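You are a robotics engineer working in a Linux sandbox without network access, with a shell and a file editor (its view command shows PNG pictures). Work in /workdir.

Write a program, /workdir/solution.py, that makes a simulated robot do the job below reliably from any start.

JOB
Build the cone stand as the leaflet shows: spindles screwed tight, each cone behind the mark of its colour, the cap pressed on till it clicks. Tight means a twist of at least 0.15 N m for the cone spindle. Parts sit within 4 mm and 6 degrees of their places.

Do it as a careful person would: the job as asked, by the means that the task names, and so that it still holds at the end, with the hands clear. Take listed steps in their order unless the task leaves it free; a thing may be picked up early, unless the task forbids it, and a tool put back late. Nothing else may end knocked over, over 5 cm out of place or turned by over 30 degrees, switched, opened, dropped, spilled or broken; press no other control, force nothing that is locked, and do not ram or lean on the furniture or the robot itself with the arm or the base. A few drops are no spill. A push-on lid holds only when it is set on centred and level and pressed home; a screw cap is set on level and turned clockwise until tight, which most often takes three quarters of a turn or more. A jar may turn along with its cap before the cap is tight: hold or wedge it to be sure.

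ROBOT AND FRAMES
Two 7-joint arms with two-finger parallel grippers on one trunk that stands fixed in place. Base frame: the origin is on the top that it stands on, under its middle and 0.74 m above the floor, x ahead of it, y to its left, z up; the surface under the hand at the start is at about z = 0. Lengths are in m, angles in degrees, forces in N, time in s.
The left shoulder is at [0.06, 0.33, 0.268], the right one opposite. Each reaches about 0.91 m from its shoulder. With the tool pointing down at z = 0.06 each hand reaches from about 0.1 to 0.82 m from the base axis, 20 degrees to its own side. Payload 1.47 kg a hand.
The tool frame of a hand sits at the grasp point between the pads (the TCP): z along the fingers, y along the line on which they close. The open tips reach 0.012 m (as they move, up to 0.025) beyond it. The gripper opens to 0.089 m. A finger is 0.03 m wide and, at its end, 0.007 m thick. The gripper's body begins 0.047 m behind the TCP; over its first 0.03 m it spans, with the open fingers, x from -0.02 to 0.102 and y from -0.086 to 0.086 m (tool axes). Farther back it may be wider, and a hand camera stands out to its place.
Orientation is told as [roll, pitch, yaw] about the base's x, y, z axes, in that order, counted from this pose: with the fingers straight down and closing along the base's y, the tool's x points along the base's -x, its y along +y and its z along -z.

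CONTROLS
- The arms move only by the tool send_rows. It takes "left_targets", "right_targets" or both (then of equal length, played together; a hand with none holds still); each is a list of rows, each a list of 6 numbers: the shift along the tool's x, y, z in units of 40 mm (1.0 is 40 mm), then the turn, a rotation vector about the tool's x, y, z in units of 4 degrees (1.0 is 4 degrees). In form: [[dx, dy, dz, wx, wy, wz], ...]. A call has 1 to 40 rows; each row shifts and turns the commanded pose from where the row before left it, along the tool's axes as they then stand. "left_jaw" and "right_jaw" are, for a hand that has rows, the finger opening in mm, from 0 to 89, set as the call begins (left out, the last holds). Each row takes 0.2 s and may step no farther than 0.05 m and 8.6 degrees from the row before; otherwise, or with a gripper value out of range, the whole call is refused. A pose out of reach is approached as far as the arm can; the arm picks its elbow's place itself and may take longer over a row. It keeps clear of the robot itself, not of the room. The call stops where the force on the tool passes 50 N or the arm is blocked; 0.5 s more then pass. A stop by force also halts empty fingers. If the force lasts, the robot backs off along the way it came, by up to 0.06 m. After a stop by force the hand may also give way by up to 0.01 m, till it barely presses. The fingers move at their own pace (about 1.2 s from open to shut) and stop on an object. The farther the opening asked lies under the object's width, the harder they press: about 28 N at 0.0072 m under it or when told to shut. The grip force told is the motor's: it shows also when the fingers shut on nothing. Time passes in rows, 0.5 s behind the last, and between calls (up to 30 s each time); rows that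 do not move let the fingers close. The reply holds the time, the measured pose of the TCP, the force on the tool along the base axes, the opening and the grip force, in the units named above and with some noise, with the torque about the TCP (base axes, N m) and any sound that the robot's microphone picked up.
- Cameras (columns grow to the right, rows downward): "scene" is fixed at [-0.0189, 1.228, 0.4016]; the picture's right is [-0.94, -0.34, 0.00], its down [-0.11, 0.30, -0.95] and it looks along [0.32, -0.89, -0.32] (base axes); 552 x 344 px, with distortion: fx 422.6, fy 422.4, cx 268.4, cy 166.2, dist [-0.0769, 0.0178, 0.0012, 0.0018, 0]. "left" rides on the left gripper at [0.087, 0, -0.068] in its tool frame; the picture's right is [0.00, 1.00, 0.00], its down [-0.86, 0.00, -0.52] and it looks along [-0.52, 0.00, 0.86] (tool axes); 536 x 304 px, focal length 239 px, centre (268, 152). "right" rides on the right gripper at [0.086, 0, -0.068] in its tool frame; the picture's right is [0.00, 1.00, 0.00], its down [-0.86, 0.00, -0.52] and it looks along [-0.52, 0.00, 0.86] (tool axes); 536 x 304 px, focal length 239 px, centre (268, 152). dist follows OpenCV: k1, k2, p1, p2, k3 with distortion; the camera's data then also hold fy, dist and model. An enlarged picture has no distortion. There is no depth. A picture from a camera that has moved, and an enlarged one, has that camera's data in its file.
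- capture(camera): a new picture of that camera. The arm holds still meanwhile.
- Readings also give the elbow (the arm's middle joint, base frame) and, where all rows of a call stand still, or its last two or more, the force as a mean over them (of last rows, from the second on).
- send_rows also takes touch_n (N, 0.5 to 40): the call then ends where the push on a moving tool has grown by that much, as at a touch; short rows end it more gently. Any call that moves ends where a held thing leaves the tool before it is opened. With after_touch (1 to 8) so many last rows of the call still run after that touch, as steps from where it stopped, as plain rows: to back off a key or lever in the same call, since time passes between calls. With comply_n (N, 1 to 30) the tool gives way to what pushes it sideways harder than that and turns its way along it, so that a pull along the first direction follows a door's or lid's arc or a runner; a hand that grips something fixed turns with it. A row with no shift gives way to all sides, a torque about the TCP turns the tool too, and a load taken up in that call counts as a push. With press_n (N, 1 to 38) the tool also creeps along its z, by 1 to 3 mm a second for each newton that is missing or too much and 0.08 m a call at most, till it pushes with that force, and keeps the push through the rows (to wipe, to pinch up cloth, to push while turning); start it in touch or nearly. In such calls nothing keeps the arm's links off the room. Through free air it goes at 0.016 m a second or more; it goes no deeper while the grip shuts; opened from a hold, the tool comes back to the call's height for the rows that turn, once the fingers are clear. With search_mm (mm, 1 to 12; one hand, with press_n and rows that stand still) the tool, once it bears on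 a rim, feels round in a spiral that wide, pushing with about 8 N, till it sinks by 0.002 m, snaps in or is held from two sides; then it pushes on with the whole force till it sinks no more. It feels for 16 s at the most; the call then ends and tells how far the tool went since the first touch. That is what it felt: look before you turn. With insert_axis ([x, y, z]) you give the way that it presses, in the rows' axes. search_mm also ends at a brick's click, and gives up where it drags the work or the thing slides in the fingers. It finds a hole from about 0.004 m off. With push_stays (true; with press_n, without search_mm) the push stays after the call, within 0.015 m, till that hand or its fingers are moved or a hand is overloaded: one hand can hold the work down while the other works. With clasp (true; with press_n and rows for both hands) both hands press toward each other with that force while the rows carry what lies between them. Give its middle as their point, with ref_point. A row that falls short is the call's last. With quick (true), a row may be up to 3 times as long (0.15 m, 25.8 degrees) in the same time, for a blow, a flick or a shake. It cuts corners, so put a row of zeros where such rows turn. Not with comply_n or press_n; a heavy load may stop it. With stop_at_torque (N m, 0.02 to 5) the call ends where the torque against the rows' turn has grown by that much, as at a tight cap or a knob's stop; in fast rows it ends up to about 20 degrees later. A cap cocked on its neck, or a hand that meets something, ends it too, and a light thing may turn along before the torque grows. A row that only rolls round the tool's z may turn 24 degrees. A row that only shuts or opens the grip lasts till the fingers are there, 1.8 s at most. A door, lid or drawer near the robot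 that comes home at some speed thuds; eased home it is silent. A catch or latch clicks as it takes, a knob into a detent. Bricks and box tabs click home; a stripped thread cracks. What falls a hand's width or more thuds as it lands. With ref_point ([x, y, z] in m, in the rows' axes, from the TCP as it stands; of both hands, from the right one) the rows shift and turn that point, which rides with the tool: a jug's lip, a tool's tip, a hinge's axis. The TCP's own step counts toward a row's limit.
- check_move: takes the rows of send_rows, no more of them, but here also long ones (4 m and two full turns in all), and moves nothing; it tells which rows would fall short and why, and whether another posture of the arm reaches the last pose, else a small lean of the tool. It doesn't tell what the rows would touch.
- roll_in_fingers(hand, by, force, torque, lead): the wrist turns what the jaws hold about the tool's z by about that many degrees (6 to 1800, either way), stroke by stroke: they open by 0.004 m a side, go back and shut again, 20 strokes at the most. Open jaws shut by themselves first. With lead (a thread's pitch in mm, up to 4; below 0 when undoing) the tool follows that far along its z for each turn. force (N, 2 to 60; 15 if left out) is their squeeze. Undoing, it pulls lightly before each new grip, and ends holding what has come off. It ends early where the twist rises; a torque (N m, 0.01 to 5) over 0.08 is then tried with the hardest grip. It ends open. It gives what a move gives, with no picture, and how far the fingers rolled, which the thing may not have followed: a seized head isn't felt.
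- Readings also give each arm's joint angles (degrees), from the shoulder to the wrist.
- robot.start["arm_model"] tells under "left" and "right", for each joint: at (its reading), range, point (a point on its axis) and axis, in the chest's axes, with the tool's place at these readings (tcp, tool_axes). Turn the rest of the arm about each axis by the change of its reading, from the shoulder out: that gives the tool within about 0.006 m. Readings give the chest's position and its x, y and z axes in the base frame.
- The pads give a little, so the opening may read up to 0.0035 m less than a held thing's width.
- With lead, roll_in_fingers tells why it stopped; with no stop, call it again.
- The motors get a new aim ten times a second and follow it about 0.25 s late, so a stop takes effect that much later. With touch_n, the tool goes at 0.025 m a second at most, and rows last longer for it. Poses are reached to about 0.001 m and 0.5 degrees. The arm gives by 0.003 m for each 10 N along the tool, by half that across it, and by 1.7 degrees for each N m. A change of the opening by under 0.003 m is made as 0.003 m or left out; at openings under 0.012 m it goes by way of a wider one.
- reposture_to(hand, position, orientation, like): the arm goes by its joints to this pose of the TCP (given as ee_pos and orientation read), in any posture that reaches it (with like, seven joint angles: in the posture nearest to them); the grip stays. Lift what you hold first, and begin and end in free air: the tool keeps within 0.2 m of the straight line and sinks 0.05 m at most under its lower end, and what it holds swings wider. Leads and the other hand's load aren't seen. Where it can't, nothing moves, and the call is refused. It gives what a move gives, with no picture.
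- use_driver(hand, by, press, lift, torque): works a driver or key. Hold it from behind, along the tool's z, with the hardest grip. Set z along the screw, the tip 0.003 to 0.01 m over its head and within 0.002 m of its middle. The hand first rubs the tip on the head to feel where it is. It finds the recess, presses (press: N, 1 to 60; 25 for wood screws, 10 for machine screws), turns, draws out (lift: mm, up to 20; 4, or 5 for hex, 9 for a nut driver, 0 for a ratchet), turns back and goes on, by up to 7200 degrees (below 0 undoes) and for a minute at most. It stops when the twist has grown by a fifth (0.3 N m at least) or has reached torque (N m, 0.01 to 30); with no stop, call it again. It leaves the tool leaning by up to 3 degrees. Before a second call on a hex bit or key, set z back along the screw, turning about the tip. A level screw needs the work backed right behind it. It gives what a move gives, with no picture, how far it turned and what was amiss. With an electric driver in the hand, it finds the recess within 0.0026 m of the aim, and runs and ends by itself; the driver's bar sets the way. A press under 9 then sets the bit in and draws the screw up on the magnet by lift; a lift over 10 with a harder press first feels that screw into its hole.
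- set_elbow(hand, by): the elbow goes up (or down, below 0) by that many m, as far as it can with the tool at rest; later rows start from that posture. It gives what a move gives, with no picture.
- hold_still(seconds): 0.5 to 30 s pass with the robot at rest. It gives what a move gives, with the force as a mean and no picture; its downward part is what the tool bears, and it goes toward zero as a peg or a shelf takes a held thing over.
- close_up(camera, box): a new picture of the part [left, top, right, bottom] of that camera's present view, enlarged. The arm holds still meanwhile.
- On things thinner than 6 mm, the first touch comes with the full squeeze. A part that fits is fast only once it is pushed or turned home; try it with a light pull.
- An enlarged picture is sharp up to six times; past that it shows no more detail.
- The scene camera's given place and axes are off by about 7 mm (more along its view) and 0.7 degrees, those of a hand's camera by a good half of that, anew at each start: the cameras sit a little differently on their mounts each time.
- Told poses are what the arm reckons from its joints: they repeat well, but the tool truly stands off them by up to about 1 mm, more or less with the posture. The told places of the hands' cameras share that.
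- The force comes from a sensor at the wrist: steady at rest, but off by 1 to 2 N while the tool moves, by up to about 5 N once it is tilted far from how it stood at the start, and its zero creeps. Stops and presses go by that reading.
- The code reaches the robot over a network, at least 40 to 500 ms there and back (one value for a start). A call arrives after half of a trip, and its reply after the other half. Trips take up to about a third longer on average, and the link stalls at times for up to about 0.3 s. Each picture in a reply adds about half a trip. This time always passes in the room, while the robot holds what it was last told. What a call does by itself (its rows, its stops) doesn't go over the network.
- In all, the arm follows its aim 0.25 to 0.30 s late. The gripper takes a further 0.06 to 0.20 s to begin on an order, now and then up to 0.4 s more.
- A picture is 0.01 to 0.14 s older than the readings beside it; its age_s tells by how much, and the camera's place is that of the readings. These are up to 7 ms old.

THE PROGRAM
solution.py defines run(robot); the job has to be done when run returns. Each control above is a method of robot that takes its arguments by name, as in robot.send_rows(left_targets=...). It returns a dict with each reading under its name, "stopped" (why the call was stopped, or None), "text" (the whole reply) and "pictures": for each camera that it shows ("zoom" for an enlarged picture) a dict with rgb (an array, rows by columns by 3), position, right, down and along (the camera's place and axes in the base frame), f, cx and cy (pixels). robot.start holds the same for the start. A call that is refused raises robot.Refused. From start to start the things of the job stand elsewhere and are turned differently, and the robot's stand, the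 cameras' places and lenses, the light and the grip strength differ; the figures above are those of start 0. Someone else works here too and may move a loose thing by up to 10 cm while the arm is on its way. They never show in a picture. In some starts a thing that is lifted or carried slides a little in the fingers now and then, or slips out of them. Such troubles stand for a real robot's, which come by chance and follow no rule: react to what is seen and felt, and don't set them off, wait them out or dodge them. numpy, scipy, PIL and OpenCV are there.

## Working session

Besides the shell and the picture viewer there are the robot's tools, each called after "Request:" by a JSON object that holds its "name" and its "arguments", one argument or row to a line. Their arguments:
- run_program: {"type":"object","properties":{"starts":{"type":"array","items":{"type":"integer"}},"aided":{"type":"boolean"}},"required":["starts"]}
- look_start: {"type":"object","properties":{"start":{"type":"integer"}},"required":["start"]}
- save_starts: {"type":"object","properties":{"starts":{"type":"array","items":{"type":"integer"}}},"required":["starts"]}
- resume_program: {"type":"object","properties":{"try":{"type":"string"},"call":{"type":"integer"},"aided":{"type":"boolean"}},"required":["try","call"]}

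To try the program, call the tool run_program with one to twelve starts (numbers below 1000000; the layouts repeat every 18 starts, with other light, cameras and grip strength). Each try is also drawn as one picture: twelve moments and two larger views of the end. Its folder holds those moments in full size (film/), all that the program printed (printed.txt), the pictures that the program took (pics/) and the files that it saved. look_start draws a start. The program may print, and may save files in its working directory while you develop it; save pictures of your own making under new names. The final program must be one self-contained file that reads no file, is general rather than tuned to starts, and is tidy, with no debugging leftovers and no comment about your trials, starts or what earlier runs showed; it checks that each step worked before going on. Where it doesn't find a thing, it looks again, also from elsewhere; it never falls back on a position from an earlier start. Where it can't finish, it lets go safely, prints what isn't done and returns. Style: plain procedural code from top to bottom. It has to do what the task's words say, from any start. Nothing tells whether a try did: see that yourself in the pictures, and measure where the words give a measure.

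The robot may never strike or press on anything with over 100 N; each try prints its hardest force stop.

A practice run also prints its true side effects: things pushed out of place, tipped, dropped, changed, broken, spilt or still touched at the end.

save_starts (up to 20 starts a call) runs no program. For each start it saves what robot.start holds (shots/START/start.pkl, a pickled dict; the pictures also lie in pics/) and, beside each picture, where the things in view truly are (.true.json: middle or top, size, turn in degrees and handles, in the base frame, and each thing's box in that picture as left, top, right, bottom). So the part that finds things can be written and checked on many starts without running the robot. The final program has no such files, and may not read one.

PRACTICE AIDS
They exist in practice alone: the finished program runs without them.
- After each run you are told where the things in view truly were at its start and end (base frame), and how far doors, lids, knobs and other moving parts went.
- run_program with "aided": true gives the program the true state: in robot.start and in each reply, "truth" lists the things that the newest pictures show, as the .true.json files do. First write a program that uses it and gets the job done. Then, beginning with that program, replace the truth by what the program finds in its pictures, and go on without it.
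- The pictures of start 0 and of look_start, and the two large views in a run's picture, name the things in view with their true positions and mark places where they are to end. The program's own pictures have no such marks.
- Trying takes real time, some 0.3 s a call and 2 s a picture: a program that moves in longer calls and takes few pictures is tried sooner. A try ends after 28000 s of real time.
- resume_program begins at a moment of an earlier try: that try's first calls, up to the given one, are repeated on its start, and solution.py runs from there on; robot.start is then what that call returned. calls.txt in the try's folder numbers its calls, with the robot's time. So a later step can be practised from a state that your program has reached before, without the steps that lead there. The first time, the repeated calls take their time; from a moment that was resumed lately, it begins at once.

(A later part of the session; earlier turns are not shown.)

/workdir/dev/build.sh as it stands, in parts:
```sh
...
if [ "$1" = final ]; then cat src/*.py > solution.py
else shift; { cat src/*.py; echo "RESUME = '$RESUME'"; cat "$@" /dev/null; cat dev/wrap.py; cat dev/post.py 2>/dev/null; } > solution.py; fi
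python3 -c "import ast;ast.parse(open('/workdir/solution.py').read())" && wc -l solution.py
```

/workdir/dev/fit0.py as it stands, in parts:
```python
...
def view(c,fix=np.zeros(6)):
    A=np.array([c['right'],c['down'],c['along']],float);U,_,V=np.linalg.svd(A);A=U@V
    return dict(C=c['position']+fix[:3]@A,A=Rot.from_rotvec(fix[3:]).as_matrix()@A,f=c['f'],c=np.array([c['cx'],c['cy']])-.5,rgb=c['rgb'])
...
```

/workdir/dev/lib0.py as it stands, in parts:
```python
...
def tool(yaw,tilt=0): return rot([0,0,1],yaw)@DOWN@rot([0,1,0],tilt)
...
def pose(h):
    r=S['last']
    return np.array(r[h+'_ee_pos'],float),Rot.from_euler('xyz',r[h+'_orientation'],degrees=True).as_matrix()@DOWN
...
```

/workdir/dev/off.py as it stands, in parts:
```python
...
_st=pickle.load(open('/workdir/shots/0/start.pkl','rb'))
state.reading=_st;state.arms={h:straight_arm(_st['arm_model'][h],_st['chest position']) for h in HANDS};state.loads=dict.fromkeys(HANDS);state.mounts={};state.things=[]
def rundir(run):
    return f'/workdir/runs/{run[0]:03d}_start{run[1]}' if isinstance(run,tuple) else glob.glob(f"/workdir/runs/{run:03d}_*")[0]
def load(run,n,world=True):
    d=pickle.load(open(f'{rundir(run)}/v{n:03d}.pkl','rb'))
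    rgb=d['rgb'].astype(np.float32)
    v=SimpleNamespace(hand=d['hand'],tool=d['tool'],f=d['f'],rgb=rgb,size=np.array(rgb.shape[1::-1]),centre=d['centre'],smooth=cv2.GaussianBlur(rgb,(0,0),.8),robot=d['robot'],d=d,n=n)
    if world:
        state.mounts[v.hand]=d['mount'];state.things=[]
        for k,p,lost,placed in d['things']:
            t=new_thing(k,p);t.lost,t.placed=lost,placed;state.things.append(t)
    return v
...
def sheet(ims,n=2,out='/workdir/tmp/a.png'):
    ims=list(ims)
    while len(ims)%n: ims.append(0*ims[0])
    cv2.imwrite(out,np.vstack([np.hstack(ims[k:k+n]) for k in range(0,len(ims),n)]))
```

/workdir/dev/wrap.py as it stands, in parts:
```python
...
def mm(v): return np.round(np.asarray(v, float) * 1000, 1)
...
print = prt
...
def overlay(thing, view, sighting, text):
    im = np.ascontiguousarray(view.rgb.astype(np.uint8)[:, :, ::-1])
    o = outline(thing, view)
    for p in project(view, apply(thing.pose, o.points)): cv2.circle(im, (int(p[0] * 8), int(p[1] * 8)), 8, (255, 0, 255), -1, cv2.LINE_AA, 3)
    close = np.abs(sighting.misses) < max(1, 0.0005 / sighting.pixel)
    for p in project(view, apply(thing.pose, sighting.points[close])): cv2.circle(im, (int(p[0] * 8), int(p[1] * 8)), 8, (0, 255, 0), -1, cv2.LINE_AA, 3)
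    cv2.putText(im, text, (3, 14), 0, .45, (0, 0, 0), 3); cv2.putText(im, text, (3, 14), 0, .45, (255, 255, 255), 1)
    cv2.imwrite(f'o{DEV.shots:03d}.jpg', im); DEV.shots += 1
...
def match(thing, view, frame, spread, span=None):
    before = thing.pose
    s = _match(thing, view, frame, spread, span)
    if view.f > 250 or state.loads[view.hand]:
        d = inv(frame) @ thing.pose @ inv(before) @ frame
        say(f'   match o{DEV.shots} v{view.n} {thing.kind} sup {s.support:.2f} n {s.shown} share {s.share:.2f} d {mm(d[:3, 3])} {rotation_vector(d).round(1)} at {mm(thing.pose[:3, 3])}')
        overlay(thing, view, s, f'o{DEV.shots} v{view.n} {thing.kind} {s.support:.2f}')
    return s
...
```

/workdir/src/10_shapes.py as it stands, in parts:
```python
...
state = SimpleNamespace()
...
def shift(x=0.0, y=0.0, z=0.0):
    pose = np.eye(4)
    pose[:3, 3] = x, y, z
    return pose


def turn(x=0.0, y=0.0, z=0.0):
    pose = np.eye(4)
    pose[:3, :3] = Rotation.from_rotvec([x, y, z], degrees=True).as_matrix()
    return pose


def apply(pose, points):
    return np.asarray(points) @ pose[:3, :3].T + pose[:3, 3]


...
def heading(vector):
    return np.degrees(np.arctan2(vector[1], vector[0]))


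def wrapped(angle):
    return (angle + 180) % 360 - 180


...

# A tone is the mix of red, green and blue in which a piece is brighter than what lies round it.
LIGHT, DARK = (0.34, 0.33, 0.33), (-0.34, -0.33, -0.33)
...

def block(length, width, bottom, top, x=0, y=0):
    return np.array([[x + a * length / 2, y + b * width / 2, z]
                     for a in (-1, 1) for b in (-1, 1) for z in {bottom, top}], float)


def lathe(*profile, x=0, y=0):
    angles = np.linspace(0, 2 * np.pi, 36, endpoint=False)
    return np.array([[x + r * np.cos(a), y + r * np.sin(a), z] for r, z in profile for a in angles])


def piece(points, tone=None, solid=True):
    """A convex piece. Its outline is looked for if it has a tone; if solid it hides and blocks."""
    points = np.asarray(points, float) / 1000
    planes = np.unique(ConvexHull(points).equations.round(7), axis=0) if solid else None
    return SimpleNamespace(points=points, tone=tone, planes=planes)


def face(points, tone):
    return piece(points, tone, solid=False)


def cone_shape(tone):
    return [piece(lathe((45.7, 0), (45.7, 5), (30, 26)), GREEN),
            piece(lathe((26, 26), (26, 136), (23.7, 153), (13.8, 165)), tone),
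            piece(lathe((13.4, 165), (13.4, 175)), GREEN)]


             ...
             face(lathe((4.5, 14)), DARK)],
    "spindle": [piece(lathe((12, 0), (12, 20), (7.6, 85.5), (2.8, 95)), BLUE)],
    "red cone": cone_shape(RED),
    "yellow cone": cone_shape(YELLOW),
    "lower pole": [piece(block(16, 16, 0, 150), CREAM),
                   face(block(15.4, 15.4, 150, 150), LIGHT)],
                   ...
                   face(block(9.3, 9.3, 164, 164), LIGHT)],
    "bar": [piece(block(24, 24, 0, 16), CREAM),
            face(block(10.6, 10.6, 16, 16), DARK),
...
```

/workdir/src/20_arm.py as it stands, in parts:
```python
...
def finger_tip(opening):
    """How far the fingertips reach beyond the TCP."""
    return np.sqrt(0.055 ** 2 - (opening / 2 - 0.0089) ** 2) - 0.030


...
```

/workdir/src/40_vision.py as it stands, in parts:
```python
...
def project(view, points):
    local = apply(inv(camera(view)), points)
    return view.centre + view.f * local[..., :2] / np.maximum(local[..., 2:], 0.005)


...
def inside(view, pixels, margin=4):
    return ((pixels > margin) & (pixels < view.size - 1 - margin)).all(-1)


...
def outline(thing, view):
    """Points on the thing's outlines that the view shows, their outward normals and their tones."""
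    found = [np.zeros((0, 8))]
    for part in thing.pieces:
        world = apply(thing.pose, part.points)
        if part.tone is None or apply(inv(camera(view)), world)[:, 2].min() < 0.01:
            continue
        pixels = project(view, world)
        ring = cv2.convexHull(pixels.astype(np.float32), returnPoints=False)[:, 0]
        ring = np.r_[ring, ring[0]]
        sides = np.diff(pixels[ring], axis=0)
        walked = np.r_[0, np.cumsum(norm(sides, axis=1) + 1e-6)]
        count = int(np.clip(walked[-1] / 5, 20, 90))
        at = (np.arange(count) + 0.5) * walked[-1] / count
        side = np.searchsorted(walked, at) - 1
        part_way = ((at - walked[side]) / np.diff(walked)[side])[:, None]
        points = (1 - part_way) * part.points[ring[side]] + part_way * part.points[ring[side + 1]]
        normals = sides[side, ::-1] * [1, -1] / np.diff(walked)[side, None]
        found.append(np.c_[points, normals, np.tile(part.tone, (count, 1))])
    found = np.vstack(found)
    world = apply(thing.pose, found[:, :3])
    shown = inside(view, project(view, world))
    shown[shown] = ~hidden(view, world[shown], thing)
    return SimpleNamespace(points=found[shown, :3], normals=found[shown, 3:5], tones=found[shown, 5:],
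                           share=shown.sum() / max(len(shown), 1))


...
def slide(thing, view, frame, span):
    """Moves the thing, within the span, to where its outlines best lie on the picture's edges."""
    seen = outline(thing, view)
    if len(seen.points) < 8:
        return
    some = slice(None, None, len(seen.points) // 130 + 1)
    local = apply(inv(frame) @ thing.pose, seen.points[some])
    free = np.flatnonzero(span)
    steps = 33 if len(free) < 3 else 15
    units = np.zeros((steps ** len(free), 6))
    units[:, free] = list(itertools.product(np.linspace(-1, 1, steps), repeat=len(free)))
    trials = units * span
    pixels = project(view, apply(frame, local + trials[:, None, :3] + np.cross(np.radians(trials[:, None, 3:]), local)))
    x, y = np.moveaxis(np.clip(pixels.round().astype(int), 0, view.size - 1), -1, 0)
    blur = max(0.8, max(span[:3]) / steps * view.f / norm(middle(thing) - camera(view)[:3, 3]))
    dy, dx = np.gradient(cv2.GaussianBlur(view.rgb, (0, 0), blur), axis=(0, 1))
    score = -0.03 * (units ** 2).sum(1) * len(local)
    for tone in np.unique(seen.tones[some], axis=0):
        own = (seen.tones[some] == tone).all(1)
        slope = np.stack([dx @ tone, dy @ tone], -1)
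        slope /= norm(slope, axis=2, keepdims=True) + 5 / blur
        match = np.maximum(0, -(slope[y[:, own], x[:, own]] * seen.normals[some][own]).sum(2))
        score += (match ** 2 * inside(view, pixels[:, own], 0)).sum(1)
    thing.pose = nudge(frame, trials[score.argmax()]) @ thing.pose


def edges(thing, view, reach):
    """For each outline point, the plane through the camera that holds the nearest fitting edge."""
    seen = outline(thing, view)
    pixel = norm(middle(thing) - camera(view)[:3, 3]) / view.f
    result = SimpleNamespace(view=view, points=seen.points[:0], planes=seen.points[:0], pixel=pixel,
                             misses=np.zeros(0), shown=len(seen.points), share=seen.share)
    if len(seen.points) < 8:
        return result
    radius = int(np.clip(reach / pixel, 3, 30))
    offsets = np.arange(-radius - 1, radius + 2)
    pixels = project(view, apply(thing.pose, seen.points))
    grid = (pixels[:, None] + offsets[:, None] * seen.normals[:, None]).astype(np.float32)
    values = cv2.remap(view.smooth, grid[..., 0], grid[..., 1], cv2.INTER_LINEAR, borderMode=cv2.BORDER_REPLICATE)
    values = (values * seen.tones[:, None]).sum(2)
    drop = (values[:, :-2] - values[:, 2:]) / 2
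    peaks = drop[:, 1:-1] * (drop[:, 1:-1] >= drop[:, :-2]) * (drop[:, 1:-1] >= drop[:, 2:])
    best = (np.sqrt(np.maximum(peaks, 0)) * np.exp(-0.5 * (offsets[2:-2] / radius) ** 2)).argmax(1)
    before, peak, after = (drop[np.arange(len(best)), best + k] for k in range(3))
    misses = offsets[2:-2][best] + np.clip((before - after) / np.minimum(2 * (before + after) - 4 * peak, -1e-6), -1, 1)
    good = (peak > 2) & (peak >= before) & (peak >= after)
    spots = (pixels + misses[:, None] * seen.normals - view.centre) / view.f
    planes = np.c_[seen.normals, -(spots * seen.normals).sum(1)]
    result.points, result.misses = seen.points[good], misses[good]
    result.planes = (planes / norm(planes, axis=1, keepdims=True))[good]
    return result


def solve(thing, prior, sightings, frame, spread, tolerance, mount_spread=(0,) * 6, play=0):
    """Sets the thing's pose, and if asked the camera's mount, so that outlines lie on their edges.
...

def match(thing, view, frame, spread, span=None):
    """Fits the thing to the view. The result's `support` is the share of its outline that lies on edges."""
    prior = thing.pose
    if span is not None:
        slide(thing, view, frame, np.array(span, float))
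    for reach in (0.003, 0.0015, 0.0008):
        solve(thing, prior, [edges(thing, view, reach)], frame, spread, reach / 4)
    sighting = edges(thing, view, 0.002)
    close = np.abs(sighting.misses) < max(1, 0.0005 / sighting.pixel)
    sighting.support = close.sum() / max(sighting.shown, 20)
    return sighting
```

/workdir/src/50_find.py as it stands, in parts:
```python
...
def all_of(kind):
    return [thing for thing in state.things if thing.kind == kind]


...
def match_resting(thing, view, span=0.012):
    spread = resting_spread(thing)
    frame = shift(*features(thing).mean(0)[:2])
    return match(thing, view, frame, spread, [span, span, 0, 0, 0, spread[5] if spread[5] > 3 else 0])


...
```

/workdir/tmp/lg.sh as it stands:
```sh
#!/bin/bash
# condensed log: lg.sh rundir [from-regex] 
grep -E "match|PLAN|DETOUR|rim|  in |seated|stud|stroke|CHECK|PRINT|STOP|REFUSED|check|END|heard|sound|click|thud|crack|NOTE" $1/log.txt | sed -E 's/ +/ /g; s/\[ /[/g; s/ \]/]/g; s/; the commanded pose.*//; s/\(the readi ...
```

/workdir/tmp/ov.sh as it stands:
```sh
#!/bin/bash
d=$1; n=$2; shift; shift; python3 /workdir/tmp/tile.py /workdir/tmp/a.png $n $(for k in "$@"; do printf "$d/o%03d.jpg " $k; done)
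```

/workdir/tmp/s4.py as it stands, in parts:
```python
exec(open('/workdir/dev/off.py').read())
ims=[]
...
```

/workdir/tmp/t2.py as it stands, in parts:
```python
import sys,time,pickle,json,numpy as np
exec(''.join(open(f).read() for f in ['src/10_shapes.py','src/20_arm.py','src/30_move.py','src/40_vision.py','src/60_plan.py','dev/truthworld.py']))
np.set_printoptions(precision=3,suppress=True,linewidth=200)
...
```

View /workdir/tmp/a.png

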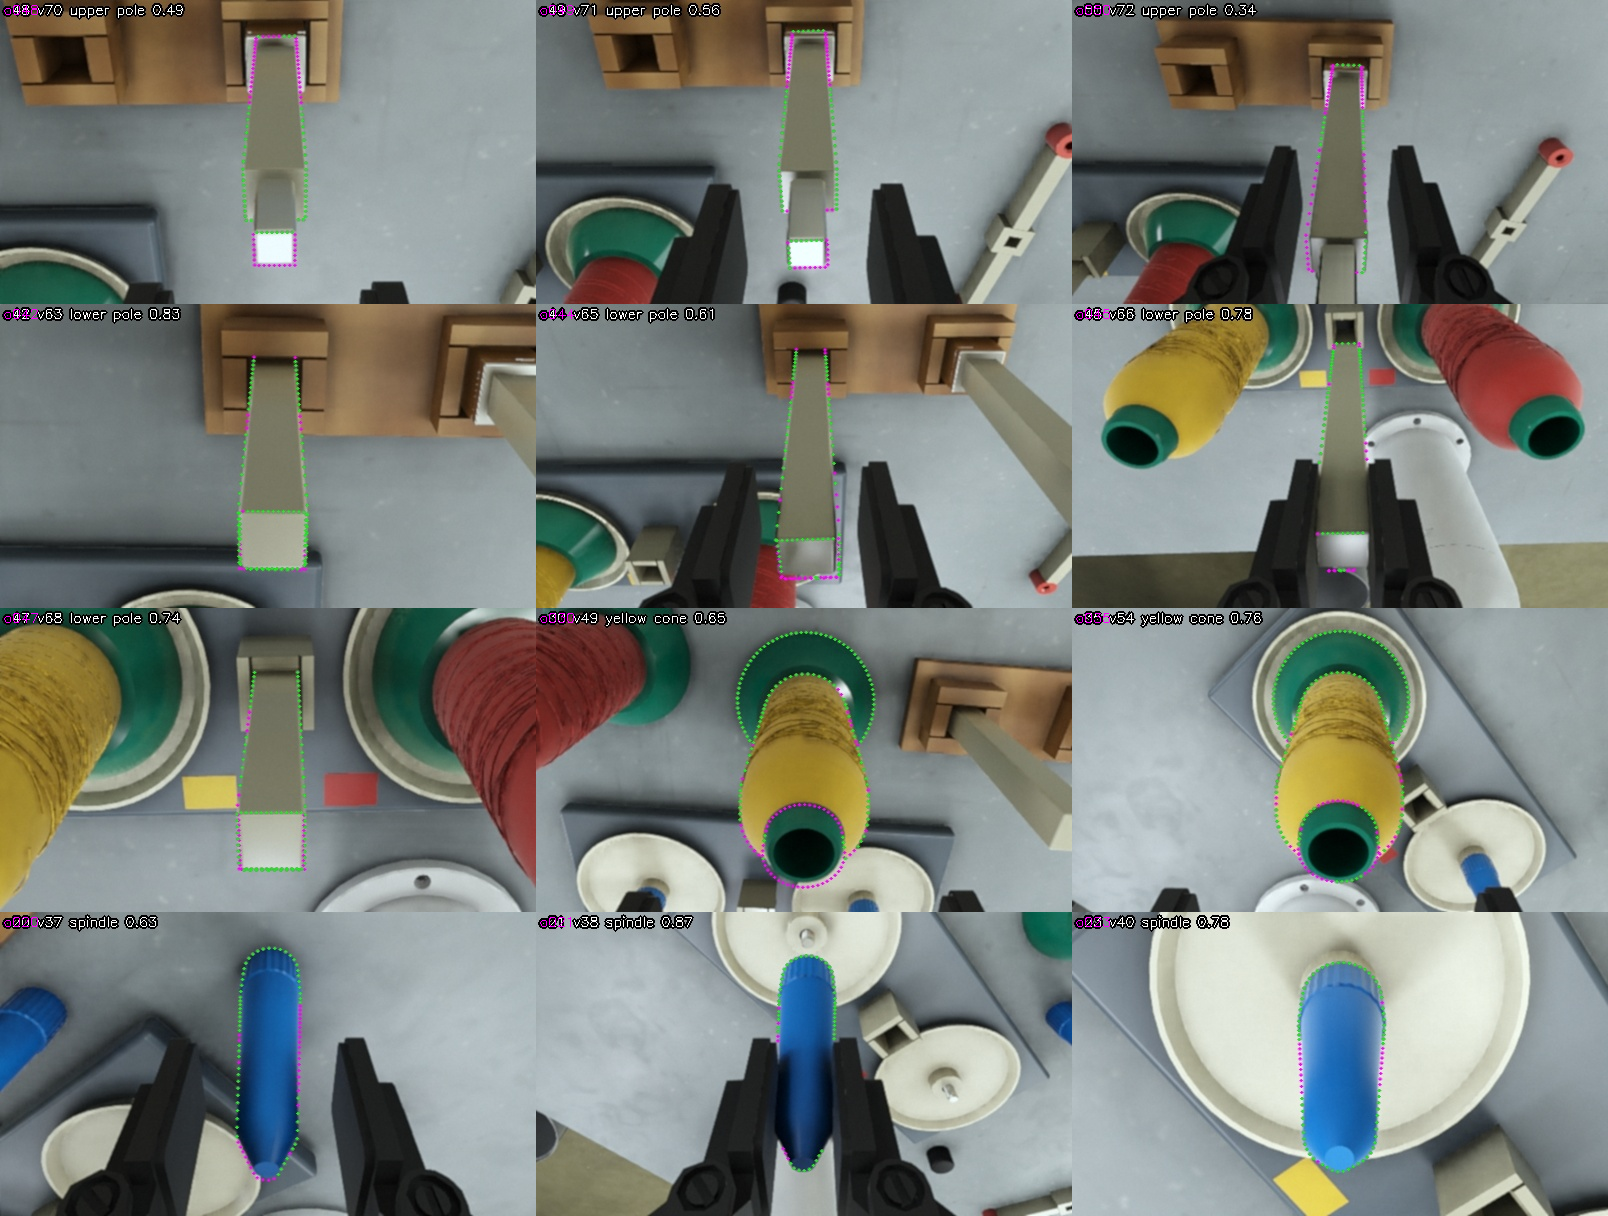

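```bash
cd /workdir
python3 - <<'E'
s=open('src/10_shapes.py').read()
a=s.index('# A tone is'); b=s.index('def block')
s=s[:a]+'''# A tone is the mix of red, green and blue in which a piece is brighter than what lies round it,
# and then the weight given to an edge of any other colour.
LIGHT, DARK = (0.34, 0.33, 0.33, 0), (-0.34, -0.33, -0.33, 0)
WARM, BLUE = (1.0, 0.0, -1.0, 0), (-0.8, 0.0, 0.8, 0)
RED, YELLOW, GREEN = (1.0, -0.7, -0.3, 0), (0.5, 0.5, -1.0, 0), (-1.0, 0.7, 0.3, 0)
CREAM, PAINT, CHROME = (1.0, 0.3, -0.9, 0), (1.0, 0.3, -0.9, 0.3), (0, 0, 0, 0.4)


'''+s[b:]
a=s.index('    "spindle": ['); b=s.index('    "red cone"')
s=s[:a]+'''    "spindle": [piece(lathe((12, 0), (12, 20)), BLUE),
                piece(lathe((11, 20), (7.6, 85.5), (2.8, 95)), BLUE)],
'''+s[b:]
a=s.index('    "lower pole": ['); b=s.index('    "bar": [')
s=s[:a]+'''    "lower pole": [piece(block(16, 16, 0, 150), PAINT),
                   face(block(15.6, 15.6, 150, 150), CHROME)],
    "upper pole": [piece(block(24, 24, 0, 30), CHROME),
                   piece(block(16, 16, 30, 140), PAINT),
                   face(block(15.6, 15.6, 140, 140), CHROME),
                   piece(block(10, 10, 140, 164)),
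                   face(block(9.6, 9.6, 164, 164), CHROME)],
'''+s[b:]
s=s.replace("(13.4, 165), (13.4, 175)","(13.4, 165), (13.4, 172)")
open('src/10_shapes.py','w').write(s)
s=open('src/40_vision.py').read()
s=s.replace("found = [np.zeros((0, 8))]","found, rings = [np.zeros((0, 9))], []")
s=s.replace('''        ring = np.r_[ring, ring[0]]
''','''        rings.append((part.tone, pixels[ring].astype(np.float32)))
        ring = np.r_[ring, ring[0]]
''')
s=s.replace('''    shown = inside(view, project(view, world))
''','''    pixels, outer = project(view, world), np.ones(len(world), bool)
    for tone, ring in rings:
        if not tone[3]:
            same = np.flatnonzero((found[:, 5:] == tone).all(1))
            outer[same] &= np.array([cv2.pointPolygonTest(ring, pixel, True) < 0.3 for pixel in pixels[same].tolist()])
    shown = outer & inside(view, pixels)
''')
s=s.replace("share=shown.sum() / max(len(shown), 1))","share=shown.sum() / max(outer.sum(), 1))")
s=s.replace("slope = np.stack([dx @ tone, dy @ tone], -1)","slope = np.stack([dx @ tone[:3], dy @ tone[:3]], -1)")
s=s.replace('''    values = (values * seen.tones[:, None]).sum(2)
    drop = (values[:, :-2] - values[:, 2:]) / 2
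''','''    change = (values[:, :-2] - values[:, 2:]) / 2
    drop = np.maximum((change * seen.tones[:, None, :3]).sum(2), norm(change, axis=2) * seen.tones[:, 3:])
''')
s=s.replace("max(1, 0.0005 / sighting.pixel)","max(1, 0.0007 / sighting.pixel)")
open('src/40_vision.py','w').write(s)
s=open('dev/wrap.py').read()
s=s.replace("max(1, 0.0005 / sighting.pixel)","max(1, 0.0007 / sighting.pixel)")
open('dev/wrap.py','w').write(s)
s=open('dev/off.py').read()
s=s.replace("t.lost,t.placed=lost,placed","t.lost=lost").replace("state.things=[]\ndef rundir","state.things=[];state.greys={}\ndef rundir")
s+='''def ovl(v,t,sg,text):
    im=np.ascontiguousarray(v.rgb.astype(np.uint8)[:,:,::-1]);o=outline(t,v)
    for p in project(v,apply(t.pose,o.points)): cv2.circle(im,(int(p[0]*8),int(p[1]*8)),8,(255,0,255),-1,cv2.LINE_AA,3)
    for p in project(v,apply(t.pose,sg.points[np.abs(sg.misses)<max(1,.0007/sg.pixel)])): cv2.circle(im,(int(p[0]*8),int(p[1]*8)),8,(0,255,0),-1,cv2.LINE_AA,3)
    cv2.putText(im,text,(3,14),0,.45,(0,0,0),3);cv2.putText(im,text,(3,14),0,.45,(255,255,255),1);return im
def logged(run,kinds):
    import re
    for l in open(rundir(run)+'/log.txt'):
        m=re.match(r'\\s+match o(\\d+) v(\\d+) (.*) sup (\\S+) .* at \\[(.*)\\]',l)
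        if m and m[3] in kinds: yield int(m[2]),m[3],float(m[4]),np.array(m[5].split(),float)/1000
'''
open('dev/off.py','w').write(s)
E
cat > tmp/s5.py <<'E'
exec(open('/workdir/dev/off.py').read())
ims=[]
for run in eval(sys.argv[1]):
  for n,k,sup,at in list(logged(run,eval(sys.argv[2])))[:int(sys.argv[3])]:
    v=load(run,n); t=min(all_of(k),key=lambda t:norm(t.pose[:3,3]-at))
    if v.d['load']:
        pads=v.tool@shift(z=finger_tip(v.d['gap'])-.008)
        s=match(t,v,pads,[.002,.0003,.002,1,3,1],[.006,0,.006,0,8,0]); tag='hand'
    else:
        if k=='upper pole': t.pose=shift(.385,.185,.012)@shift(*np.random.randn(2)*.001)@turn(z=round(heading(t.pose[:,0])/90)*90)
        t.lost=False; s=match_resting(t,v,.006); tag='rest'
    print(run,n,k,tag,f'{sup:.2f} -> {s.support:.2f}',mm(t.pose[:3,3]),mm(apply(t.pose,[0,0,.14])),round(wrapped(heading(t.pose[:,0])*4)/4,1))
    ims.append(ovl(v,t,s,f'{n} {s.support:.2f}'))
sheet([ims[i] for i in eval(sys.argv[4])],3)
E
python3 tmp/s5.py "[(13,0),(13,14)]" "['upper pole','lower pole']" 8 "[0,2,3,5,6,7,11,13,15]"; python3 -c "
import pickle
for n in (40,47):print([t for t in pickle.load(open(f'runs/013_start0/v{n:03d}.pkl','rb'))['truth']][:3])" | cut -c1-900
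```

```text
(13, 0) 63 lower pole rest 0.83 -> 0.84 [386.  274.8  12. ] [385.7 274.8 152. ] 0.2
(13, 0) 64 lower pole rest 0.72 -> 0.81 [386.6 274.9  12. ] [386.3 274.9 152. ] -0.1
(13, 0) 65 lower pole rest 0.61 -> 0.70 [386.5 274.7  12. ] [385.4 274.6 152. ] 0.4
(13, 0) 66 lower pole hand 0.78 -> 0.70 [223.1 398.1  96.1] [224.2 399.  236.1] 0.1
(13, 0) 68 lower pole rest 0.74 -> 0.68 [225.6 399.5  18. ] [226.1 399.6 158. ] -0.9
(13, 0) 70 upper pole rest 0.49 -> 0.77 [385.9 184.8  12. ] [385.3 185.  152. ] -0.0
(13, 0) 71 upper pole rest 0.56 -> 0.70 [383.1 184.6  12. ] [385.2 184.4 152. ] 1.3
(13, 0) 72 upper pole rest 0.34 -> 0.33 [382.6 187.8  12. ] [383.4 187.5 152. ] 1.6
(13, 14) 62 lower pole rest 0.77 -> 0.83 [385.  275.2  12. ] [385.9 275.2 152. ] -0.3
(13, 14) 63 lower pole rest 0.66 -> 0.81 [385.1 275.2  12. ] [386.  275.2 152. ] 0.3
(13, 14) 64 lower pole rest 0.47 -> 0.68 [385.7 274.9  12. ] [385.1 274.5 152. ] 3.0
(13, 14) 65 lower pole hand 0.71 -> 0.97 [223.5 399.8  95.5] [224.5 400.5 235.5] -0.1
(13, 14) 67 lower pole rest 0.65 -> 0.70 [224.9 399.9  18. ] [225.7 400.  158. ] -0.2
(13, 14) 69 upper pole rest 0.56 -> 0.80 [388.5 185.6  12. ] [386.6 185.5 152. ] 0.1
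(13, 14) 70 upper pole rest 0.55 -> 0.66 [388.  185.2  12. ] [387.  185.1 152. ] 0.4
(13, 14) 71 upper pole rest 0.31 -> 0.82 [383.5 185.1  12. ] [383.5 185.2 152. ] -0.4
[{'name': 'cone dish', 'centre': [0.224, 0.315, 0.025], 'size': [0.115, 0.115, 0.014], 'yaw': -166.0, 'tilt': 0, 'foot_top_z': [0.018, 0.032]}, {'name': 'thread cone', 'centre': [0.378, 0.373, 0.084], 'size': [0.094, 0.094, 0.168], 'yaw': 3.0, 'tilt': 0, 'foot_top_z': [0.0, 0.168]}, {'name': 'cone dish', 'centre': [0.224, 0.486, 0.025], 'size': [0.115, 0.115, 0.014], 'yaw': 5.0, 'tilt': 0, 'foot_top_z': [0.018, 0.032]}]
[{'name': 'cone dish', 'centre': [0.224, 0.315, 0.025], 'size': [0.115, 0.115, 0.014], 'yaw': -166.0, 'tilt': 0, 'foot_top_z': [0.018, 0.032]}, {'name': 'thread cone', 'centre': [0.378, 0.373, 0.084], 'size': [0.094, 0.094, 0.168], 'yaw': 3.0, 'tilt': 0, 'foot_top_z': [0.0, 0.168]}, {'name': 'cone dish', 'centre': [0.224, 0.486, 0.025], 'size': [0.115, 0.115, 0.014], 'yaw': 5.0, 'tilt': 0, 'foot_top_z': [0.018, 0.032]}]
```

View /workdir/tmp/a.png

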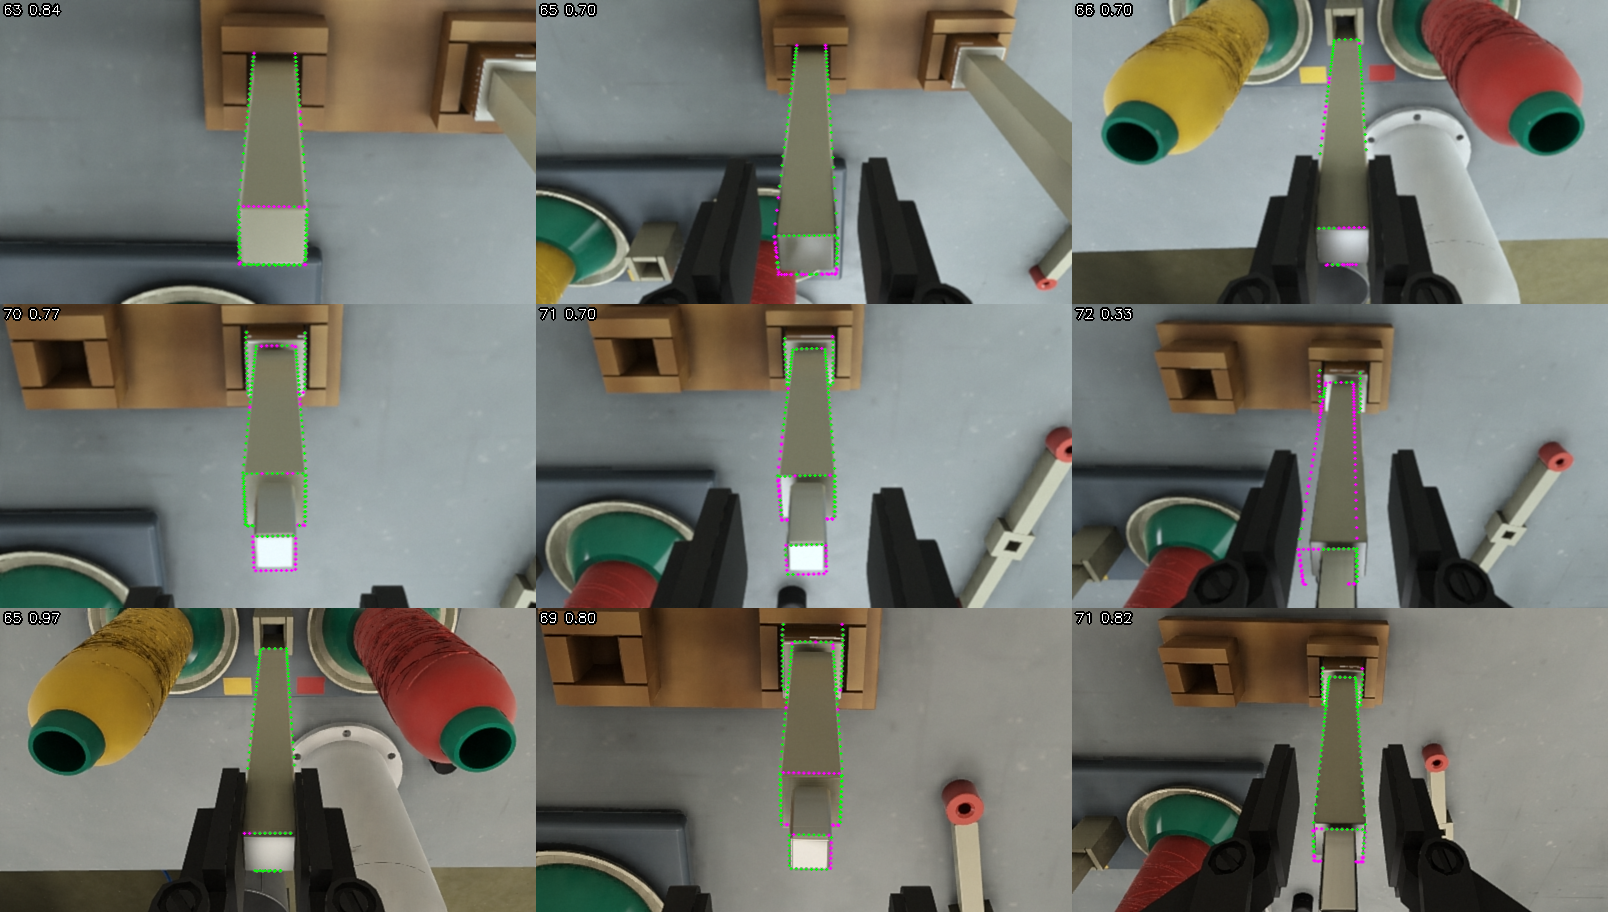

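```bash
cd /workdir && python3 - <<'E'
s=open('src/40_vision.py').read()
s=s.replace('''        slope = np.stack([dx @ tone[:3], dy @ tone[:3]], -1)
        slope /= norm(slope, axis=2, keepdims=True) + 5 / blur
        match = np.maximum(0, -(slope[y[:, own], x[:, own]] * seen.normals[some][own]).sum(2))
        score += (match ** 2 * inside(view, pixels[:, own], 0)).sum(1)
''','''        drops = []
        for mix in (tone[:3], np.full(3, tone[3] / 2)):
            slope = np.stack([dx @ mix, dy @ mix], -1)
            slope /= norm(slope, axis=2, keepdims=True) + 5 / blur
            drops.append(-(slope[y[:, own], x[:, own]] * seen.normals[some][own]).sum(2))
        score += (np.maximum(drops[0], np.abs(drops[1])) ** 2 * inside(view, pixels[:, own], 0)).sum(1)
''')
a=s.index('def match(')
s=s[:a]+'''def match(thing, view, frame, spread, span):
    """Fits the thing to the view. The result's `support` is the share of its outline that lies on edges."""
    prior, best = thing.pose, None
    slide(thing, view, frame, np.array(span, float))
    for start in (thing.pose, prior):
        thing.pose = start
        for reach in (0.003, 0.0015, 0.0008):
            solve(thing, prior, [edges(thing, view, reach)], frame, spread, reach / 4)
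        sighting = edges(thing, view, 0.002)
        close = np.abs(sighting.misses) < max(1, 0.0007 / sighting.pixel)
        sighting.support, sighting.pose = close.sum() / max(sighting.shown, 20), thing.pose
        if not best or sighting.support > best.support:
            best = sighting
        if best.support > 0.85:
            break
    thing.pose = best.pose
    return best


'''
open('src/40_vision.py','w').write(s)
s=open('src/10_shapes.py').read()
s=s.replace("face(block(15.6, 15.6, 150, 150), CHROME)","face(block(15.2, 15.2, 150, 150), CHROME)").replace("face(block(15.6, 15.6, 140, 140), CHROME)","face(block(15.2, 15.2, 140, 140), CHROME)")
s=s.replace("piece(block(10, 10, 140, 164)),","piece(block(10, 10, 140, 163.5), CHROME),").replace("block(9.6, 9.6, 164, 164)","block(8.9, 8.9, 164, 164)")
open('src/10_shapes.py','w').write(s)
E
python3 tmp/s5.py "[(13,0),(13,14)]" "['upper pole','lower pole']" 8 "[0,2,3,5,6,7,11,13,15]"; python3 tmp/s5.py "[(13,0),(13,14)]" "['spindle','red cone']" 8 "[0]" | cut -c1-70; python3 -c "
import pickle
for n in (38,40,47):print([t for t in pickle.load(open(f'runs/013_start0/v{n:03d}.pkl','rb'))['truth'] if 'spindle' in t['name']])" | cut -c1-900; tmp/lg.sh runs/013_start14 | grep -v match
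```

```text
(13, 0) 63 lower pole rest 0.83 -> 0.93 [386.1 274.8  12. ] [385.5 274.8 152. ] 0.2
(13, 0) 64 lower pole rest 0.72 -> 0.80 [386.8 275.   12. ] [386.  274.9 152. ] -0.2
(13, 0) 65 lower pole rest 0.61 -> 0.70 [386.6 274.8  12. ] [385.6 274.5 152. ] 0.5
(13, 0) 66 lower pole hand 0.78 -> 0.79 [223.3 398.1  96.8] [224.7 399.  236.8] -0.2
(13, 0) 68 lower pole rest 0.74 -> 0.74 [225.8 399.5  18. ] [225.8 399.6 158. ] -1.0
(13, 0) 70 upper pole rest 0.49 -> 0.80 [385.7 185.2  12. ] [385.7 184.9 152. ] 0.1
(13, 0) 71 upper pole rest 0.56 -> 0.75 [386.5 184.6  12. ] [386.  184.2 152. ] 0.6
(13, 0) 72 upper pole rest 0.34 -> 0.89 [383.1 184.8  12. ] [385.8 184.7 152. ] 0.4
(13, 14) 62 lower pole rest 0.77 -> 0.94 [385.2 275.2  12. ] [385.6 275.2 152. ] -0.3
(13, 14) 63 lower pole rest 0.66 -> 0.78 [385.2 275.2  12. ] [384.8 275.3 152. ] 0.2
(13, 14) 64 lower pole rest 0.47 -> 0.76 [386.3 274.9  12. ] [386.7 274.5 152. ] 3.1
(13, 14) 65 lower pole hand 0.71 -> 0.96 [228.  399.8  94.6] [223.  400.5 234.6] -0.0
(13, 14) 67 lower pole rest 0.65 -> 0.67 [224.8 399.9  18. ] [225.5 400.  158. ] -0.2
(13, 14) 69 upper pole rest 0.56 -> 0.85 [383.7 185.4  12. ] [385.4 185.4 152. ] 0.5
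(13, 14) 70 upper pole rest 0.55 -> 0.82 [387.  185.1  12. ] [386.3 185.  152. ] 0.4
(13, 14) 71 upper pole rest 0.31 -> 0.89 [386.7 185.1  12. ] [386.2 185.2 152. ] -0.8
(13, 0) 35 spindle rest 1.00 -> 1.00 [274.4 194.6   0. ] [274.4 194.6 
(13, 0) 36 spindle rest 0.92 -> 1.00 [274.5 194.3   0. ] [274.5 194.3 
(13, 0) 37 spindle rest 0.63 -> 0.92 [274.9 194.1   0. ] [274.9 194.1 
(13, 0) 38 spindle hand 0.87 -> 0.97 [225.5 485.   86.8] [227.  487.7 
(13, 0) 40 spindle rest 0.78 -> 0.99 [225.2 485.   32. ] [225.2 485.  
(13, 0) 42 spindle rest 0.97 -> 1.00 [326.1 292.5   0. ] [326.1 292.5 
(13, 0) 43 spindle rest 0.92 -> 1.00 [326.8 292.5   0. ] [326.8 292.5 
(13, 0) 44 spindle rest 0.52 -> 0.85 [327.2 292.9   0. ] [327.2 292.9 
(13, 14) 34 spindle rest 0.98 -> 1.00 [296.8 171.4   0. ] [296.8 171.4
(13, 14) 35 spindle rest 0.93 -> 1.00 [297.  171.2   0. ] [297.  171.2
(13, 14) 36 spindle rest 0.64 -> 0.84 [297.1 171.2   0. ] [297.1 171.2
(13, 14) 37 spindle hand 0.94 -> 1.00 [226.2 484.3  88.2] [227.4 488.1
(13, 14) 39 spindle rest 0.81 -> 1.00 [224.6 485.3  32. ] [224.6 485.3
(13, 14) 41 spindle rest 0.98 -> 1.00 [227.6 206.9   0. ] [227.6 206.9
(13, 14) 42 spindle rest 0.96 -> 1.00 [228.1 206.8   0. ] [228.1 206.8
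(13, 14) 43 spindle rest 0.72 -> 1.00 [228.2 206.7   0. ] [228.2 206.7
[{'name': 'cone spindle', 'centre': [0.326, 0.293, 0.048], 'size': [0.024, 0.024, 0.095], 'yaw': 1.0, 'tilt': 0, 'foot_top_z': [0.0, 0.095]}, {'name': 'cone spindle', 'centre': [0.225, 0.485, 0.134], 'size': [0.024, 0.024, 0.095], 'yaw': 85.0, 'tilt': 0, 'foot_top_z': [0.086, 0.182]}]
[{'name': 'cone spindle', 'centre': [0.326, 0.293, 0.048], 'size': [0.024, 0.024, 0.095], 'yaw': 1.0, 'tilt': 0, 'foot_top_z': [0.0, 0.095]}, {'name': 'cone spindle', 'centre': [0.225, 0.485, 0.079], 'size': [0.024, 0.024, 0.095], 'yaw': 72.0, 'tilt': 0, 'foot_top_z': [0.032, 0.127]}]
[{'name': 'cone spindle', 'centre': [0.225, 0.315, 0.079], 'size': [0.024, 0.024, 0.095], 'yaw': -72.0, 'tilt': 0, 'foot_top_z': [0.032, 0.127]}, {'name': 'cone spindle', 'centre': [0.225, 0.485, 0.079], 'size': [0.024, 0.024, 0.095], 'yaw': 72.0, 'tilt': 0, 'foot_top_z': [0.032, 0.127]}]
CHECKPOINT 57 surveyed real 200
PLAN dish -1 tilt -10 cost 2.2 [-70. 2. 4. 133. -2. 55. -6.] [-43. -32. -2. 163. 0. 58. 6.]
CHECKPOINT 74 above dish real 254
#79 t182 send_r l {targets: 13, touch_n: 4} p[228.7 489.5 49.8] F[-0.1, -0.2, 0.2] M[-0.01, 0.03, 0.0] g23.1 STOP stopped in row 13 (left hand): the force on the tool changed by as much as w
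 in left -0.3 [-0.1 -0.2 0.6]
 seated dish [225.5 485.7 17.7] goal [225.2 485.1 18.]
CHECKPOINT 83 done dish real 288
PLAN dish 1 tilt -20 cost 2.8 [-47. 45. 0. 69. -3. 86. -7.] [1. -36. -1. 165. 3. 70. 9.]
CHECKPOINT 99 above dish real 344
#103 t229 send_r l {targets: 13, touch_n: 4} p[233.1 316.8 51.5] F[-0.4, -0.2, -0.7] M[0.03, -0.02, -0.02] g23.1 STOP stopped in row 13 (left hand): the force on the tool changed by as much 
 in left -0.3 [0. -0.1 0.8]
 seated dish [224.9 315.6 17.7] goal [225. 314.9 18.]
CHECKPOINT 107 done dish real 370
PLAN spindle -1 tilt 0 cost 0.1 [33. -34. 0. 157. 0. 57. -3.] [-44. -51. 1. 165. 1. 65. 6.]
CHECKPOINT 124 above spindle real 420
#128 t278 send_r l {targets: 8, touch_n: 4} p[224.7 485. 126.8] F[0.3, -0.4, -0.3] M[-0.04, -0.01, -0.01] g18.0 STOP stopped in row 8 (left hand): the force on the tool changed by as much as
 on stud [224.8 485. 38.8] [0.2 -0.7 0.2]
CHECKPOINT 129 on stud real 440
 stroke [-110, 110]
#170 t392 send_r l {targets: 28, stop_at_torque: 0.1} p[224.9 485.6 126.5] F[-0.2, -0.4, -0.2] M[-0.04, 0.03, -0.1] g17.2 STOP stopped in row 11 (left hand): the torque grew by the amount as
 seated spindle [224.8 485. 38.8] goal [224.7 485.5 32.]
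CHECKPOINT 197 done spindle real 766
PLAN spindle 1 tilt 0 cost 4.9 [43. -57. -7. 168. -7. 69. 3.] [57. -90. -38. 169. -39. 99. -0.]
CHECKPOINT 212 above spindle real 811
#218 t469 send_r l {targets: 8, touch_n: 4} p[224.3 315.1 127.] F[0.5, -0.2, 0.1] M[-0.07, 0.06, -0.02] g18.0 STOP stopped in row 8 (left hand): the force on the tool changed by as much as w
 on stud [224.3 314.8 38.9] [0.1 -0.1 -0.1]
CHECKPOINT 219 on stud real 831
 stroke [-110, 100]
#260 t586 send_r l {targets: 27, stop_at_torque: 0.1} p[224.6 314.9 125.3] F[-0.6, 0.1, 0.9] M[-0.03, 0.13, -0.11] g17.6 STOP stopped in row 23 (left hand): the torque grew by the amount ask
 seated spindle [224.3 314.8 38.9] goal [225.1 314.7 32.]
CHECKPOINT 287 done spindle real 1146
PLAN yellow cone -1 tilt 0 cost 0.1 [-10. -22. 2. 139. 1. 63. 2.] [-42. -51. -1. 142. -0. 89. 7.]
CHECKPOINT 305 above yellow cone real 1198
 in left -1.1 [-0.1 0.9 3.7]
 seated yellow cone [225. 485.3 19.9] goal [224.6 484.7 21.]
CHECKPOINT 313 done yellow cone real 1237
PLAN red cone 1 tilt 0 cost 0.6 [-27. -14. 1. 132. 0. 62. -9.] [5. -64. -0. 147. -0. 97. -4.]
CHECKPOINT 328 above red cone real 1278
 in left -1.1 [-0.4 0.3 1.3]
 seated red cone [225.1 315. 19.9] goal [225. 315.3 21.]
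CHECKPOINT 339 done red cone real 1328
PLAN lower pole 0 tilt 0 cost 0.6 [8. -28. 1. 140. 0. 69. 9.] [-22. -65. -0. 158. -0. 87. -22.]
CHECKPOINT 356 above lower pole real 1374
#362 t772 send_r l {targets: 8, touch_n: 3} p[225.4 400.8 204.1] F[0.3, 0.1, 0.7] M[0.02, 0.0, -0.02] g16.1 STOP stopped in row 8 (left hand): the force on the tool changed by as much as was
 rim [0. 0.] left 32.0 [-0.2 0.2 1.3]
#368 t782 send_r l {targets: 8, touch_n: 3} p[226.3 400.4 203.9] F[0.3, -0.1, 0.7] M[0.02, 0.05, -0.02] g16.1 STOP stopped in row 8 (left hand): the force on the tool changed by as much as w
 rim [1. 0.] left 31.8 [-0.1 -0.3 1.2]
#376 t796 send_r l {targets: 8, touch_n: 3} p[226.1 400.7 204.] F[0.2, 0.2, 1.0] M[-0.02, 0.0, -0.02] g16.1 STOP stopped in row 8 (left hand): the force on the tool changed by as much as was
 rim [0.5 0.9] left 31.9 [0. -0.1 1.2]
#384 t809 send_r l {targets: 8, touch_n: 3} p[225.3 401.1 204.] F[0.4, 0.3, 0.8] M[-0.03, 0.02, -0.01] g16.1 STOP stopped in row 8 (left hand): the force on the tool changed by as much as wa
 rim [-0.5 0.9] left 31.9 [0.1 0.1 1.]
#392 t822 send_r l {targets: 8, touch_n: 3} p[224.8 399.4 204.3] F[0.4, 0.2, 0.8] M[-0.02, 0.03, -0.02] g16.1 STOP stopped in row 8 (left hand): the force on the tool changed by as much as w
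 rim [-1. 0.] left 32.2 [0.1 0.1 1.2]
 in left -1.7 [0.6 0.7 2.7]
 seated lower pole [225.9 399. 16.3] goal [224.9 400.1 18.]
CHECKPOINT 405 done lower pole real 1547
PLAN upper pole 0 tilt 0 cost 0.3 [22. -22. 2. 138. 0. 64. 24.] [-22. -59. -0. 140. -0. 99. -22.]
PRINT upper pole: the upper pole is not where it was
PLAN upper pole 0 tilt 0 cost 0.3 [23. -22. 1. 138. 1. 64. 24.] [-22. -59. -0. 140. -0. 99. -22.]
PRINT upper pole: the upper pole is not where it was
PLAN upper pole 0 tilt 0 cost 0.3 [23. -22. 1. 138. 0. 64. 24.] [-22. -59. -0. 140. -0. 99. -22.]
PRINT upper pole: the upper pole is not where it was
PLAN upper pole 0 tilt 0 cost 0.3 [24. -22. -0. 138. 0. 64. 24.] [-22. -59. -0. 140. -0. 99. -22.]
PRINT upper pole: the upper pole is not where it was
END real 1686 calls 462 views 90
```

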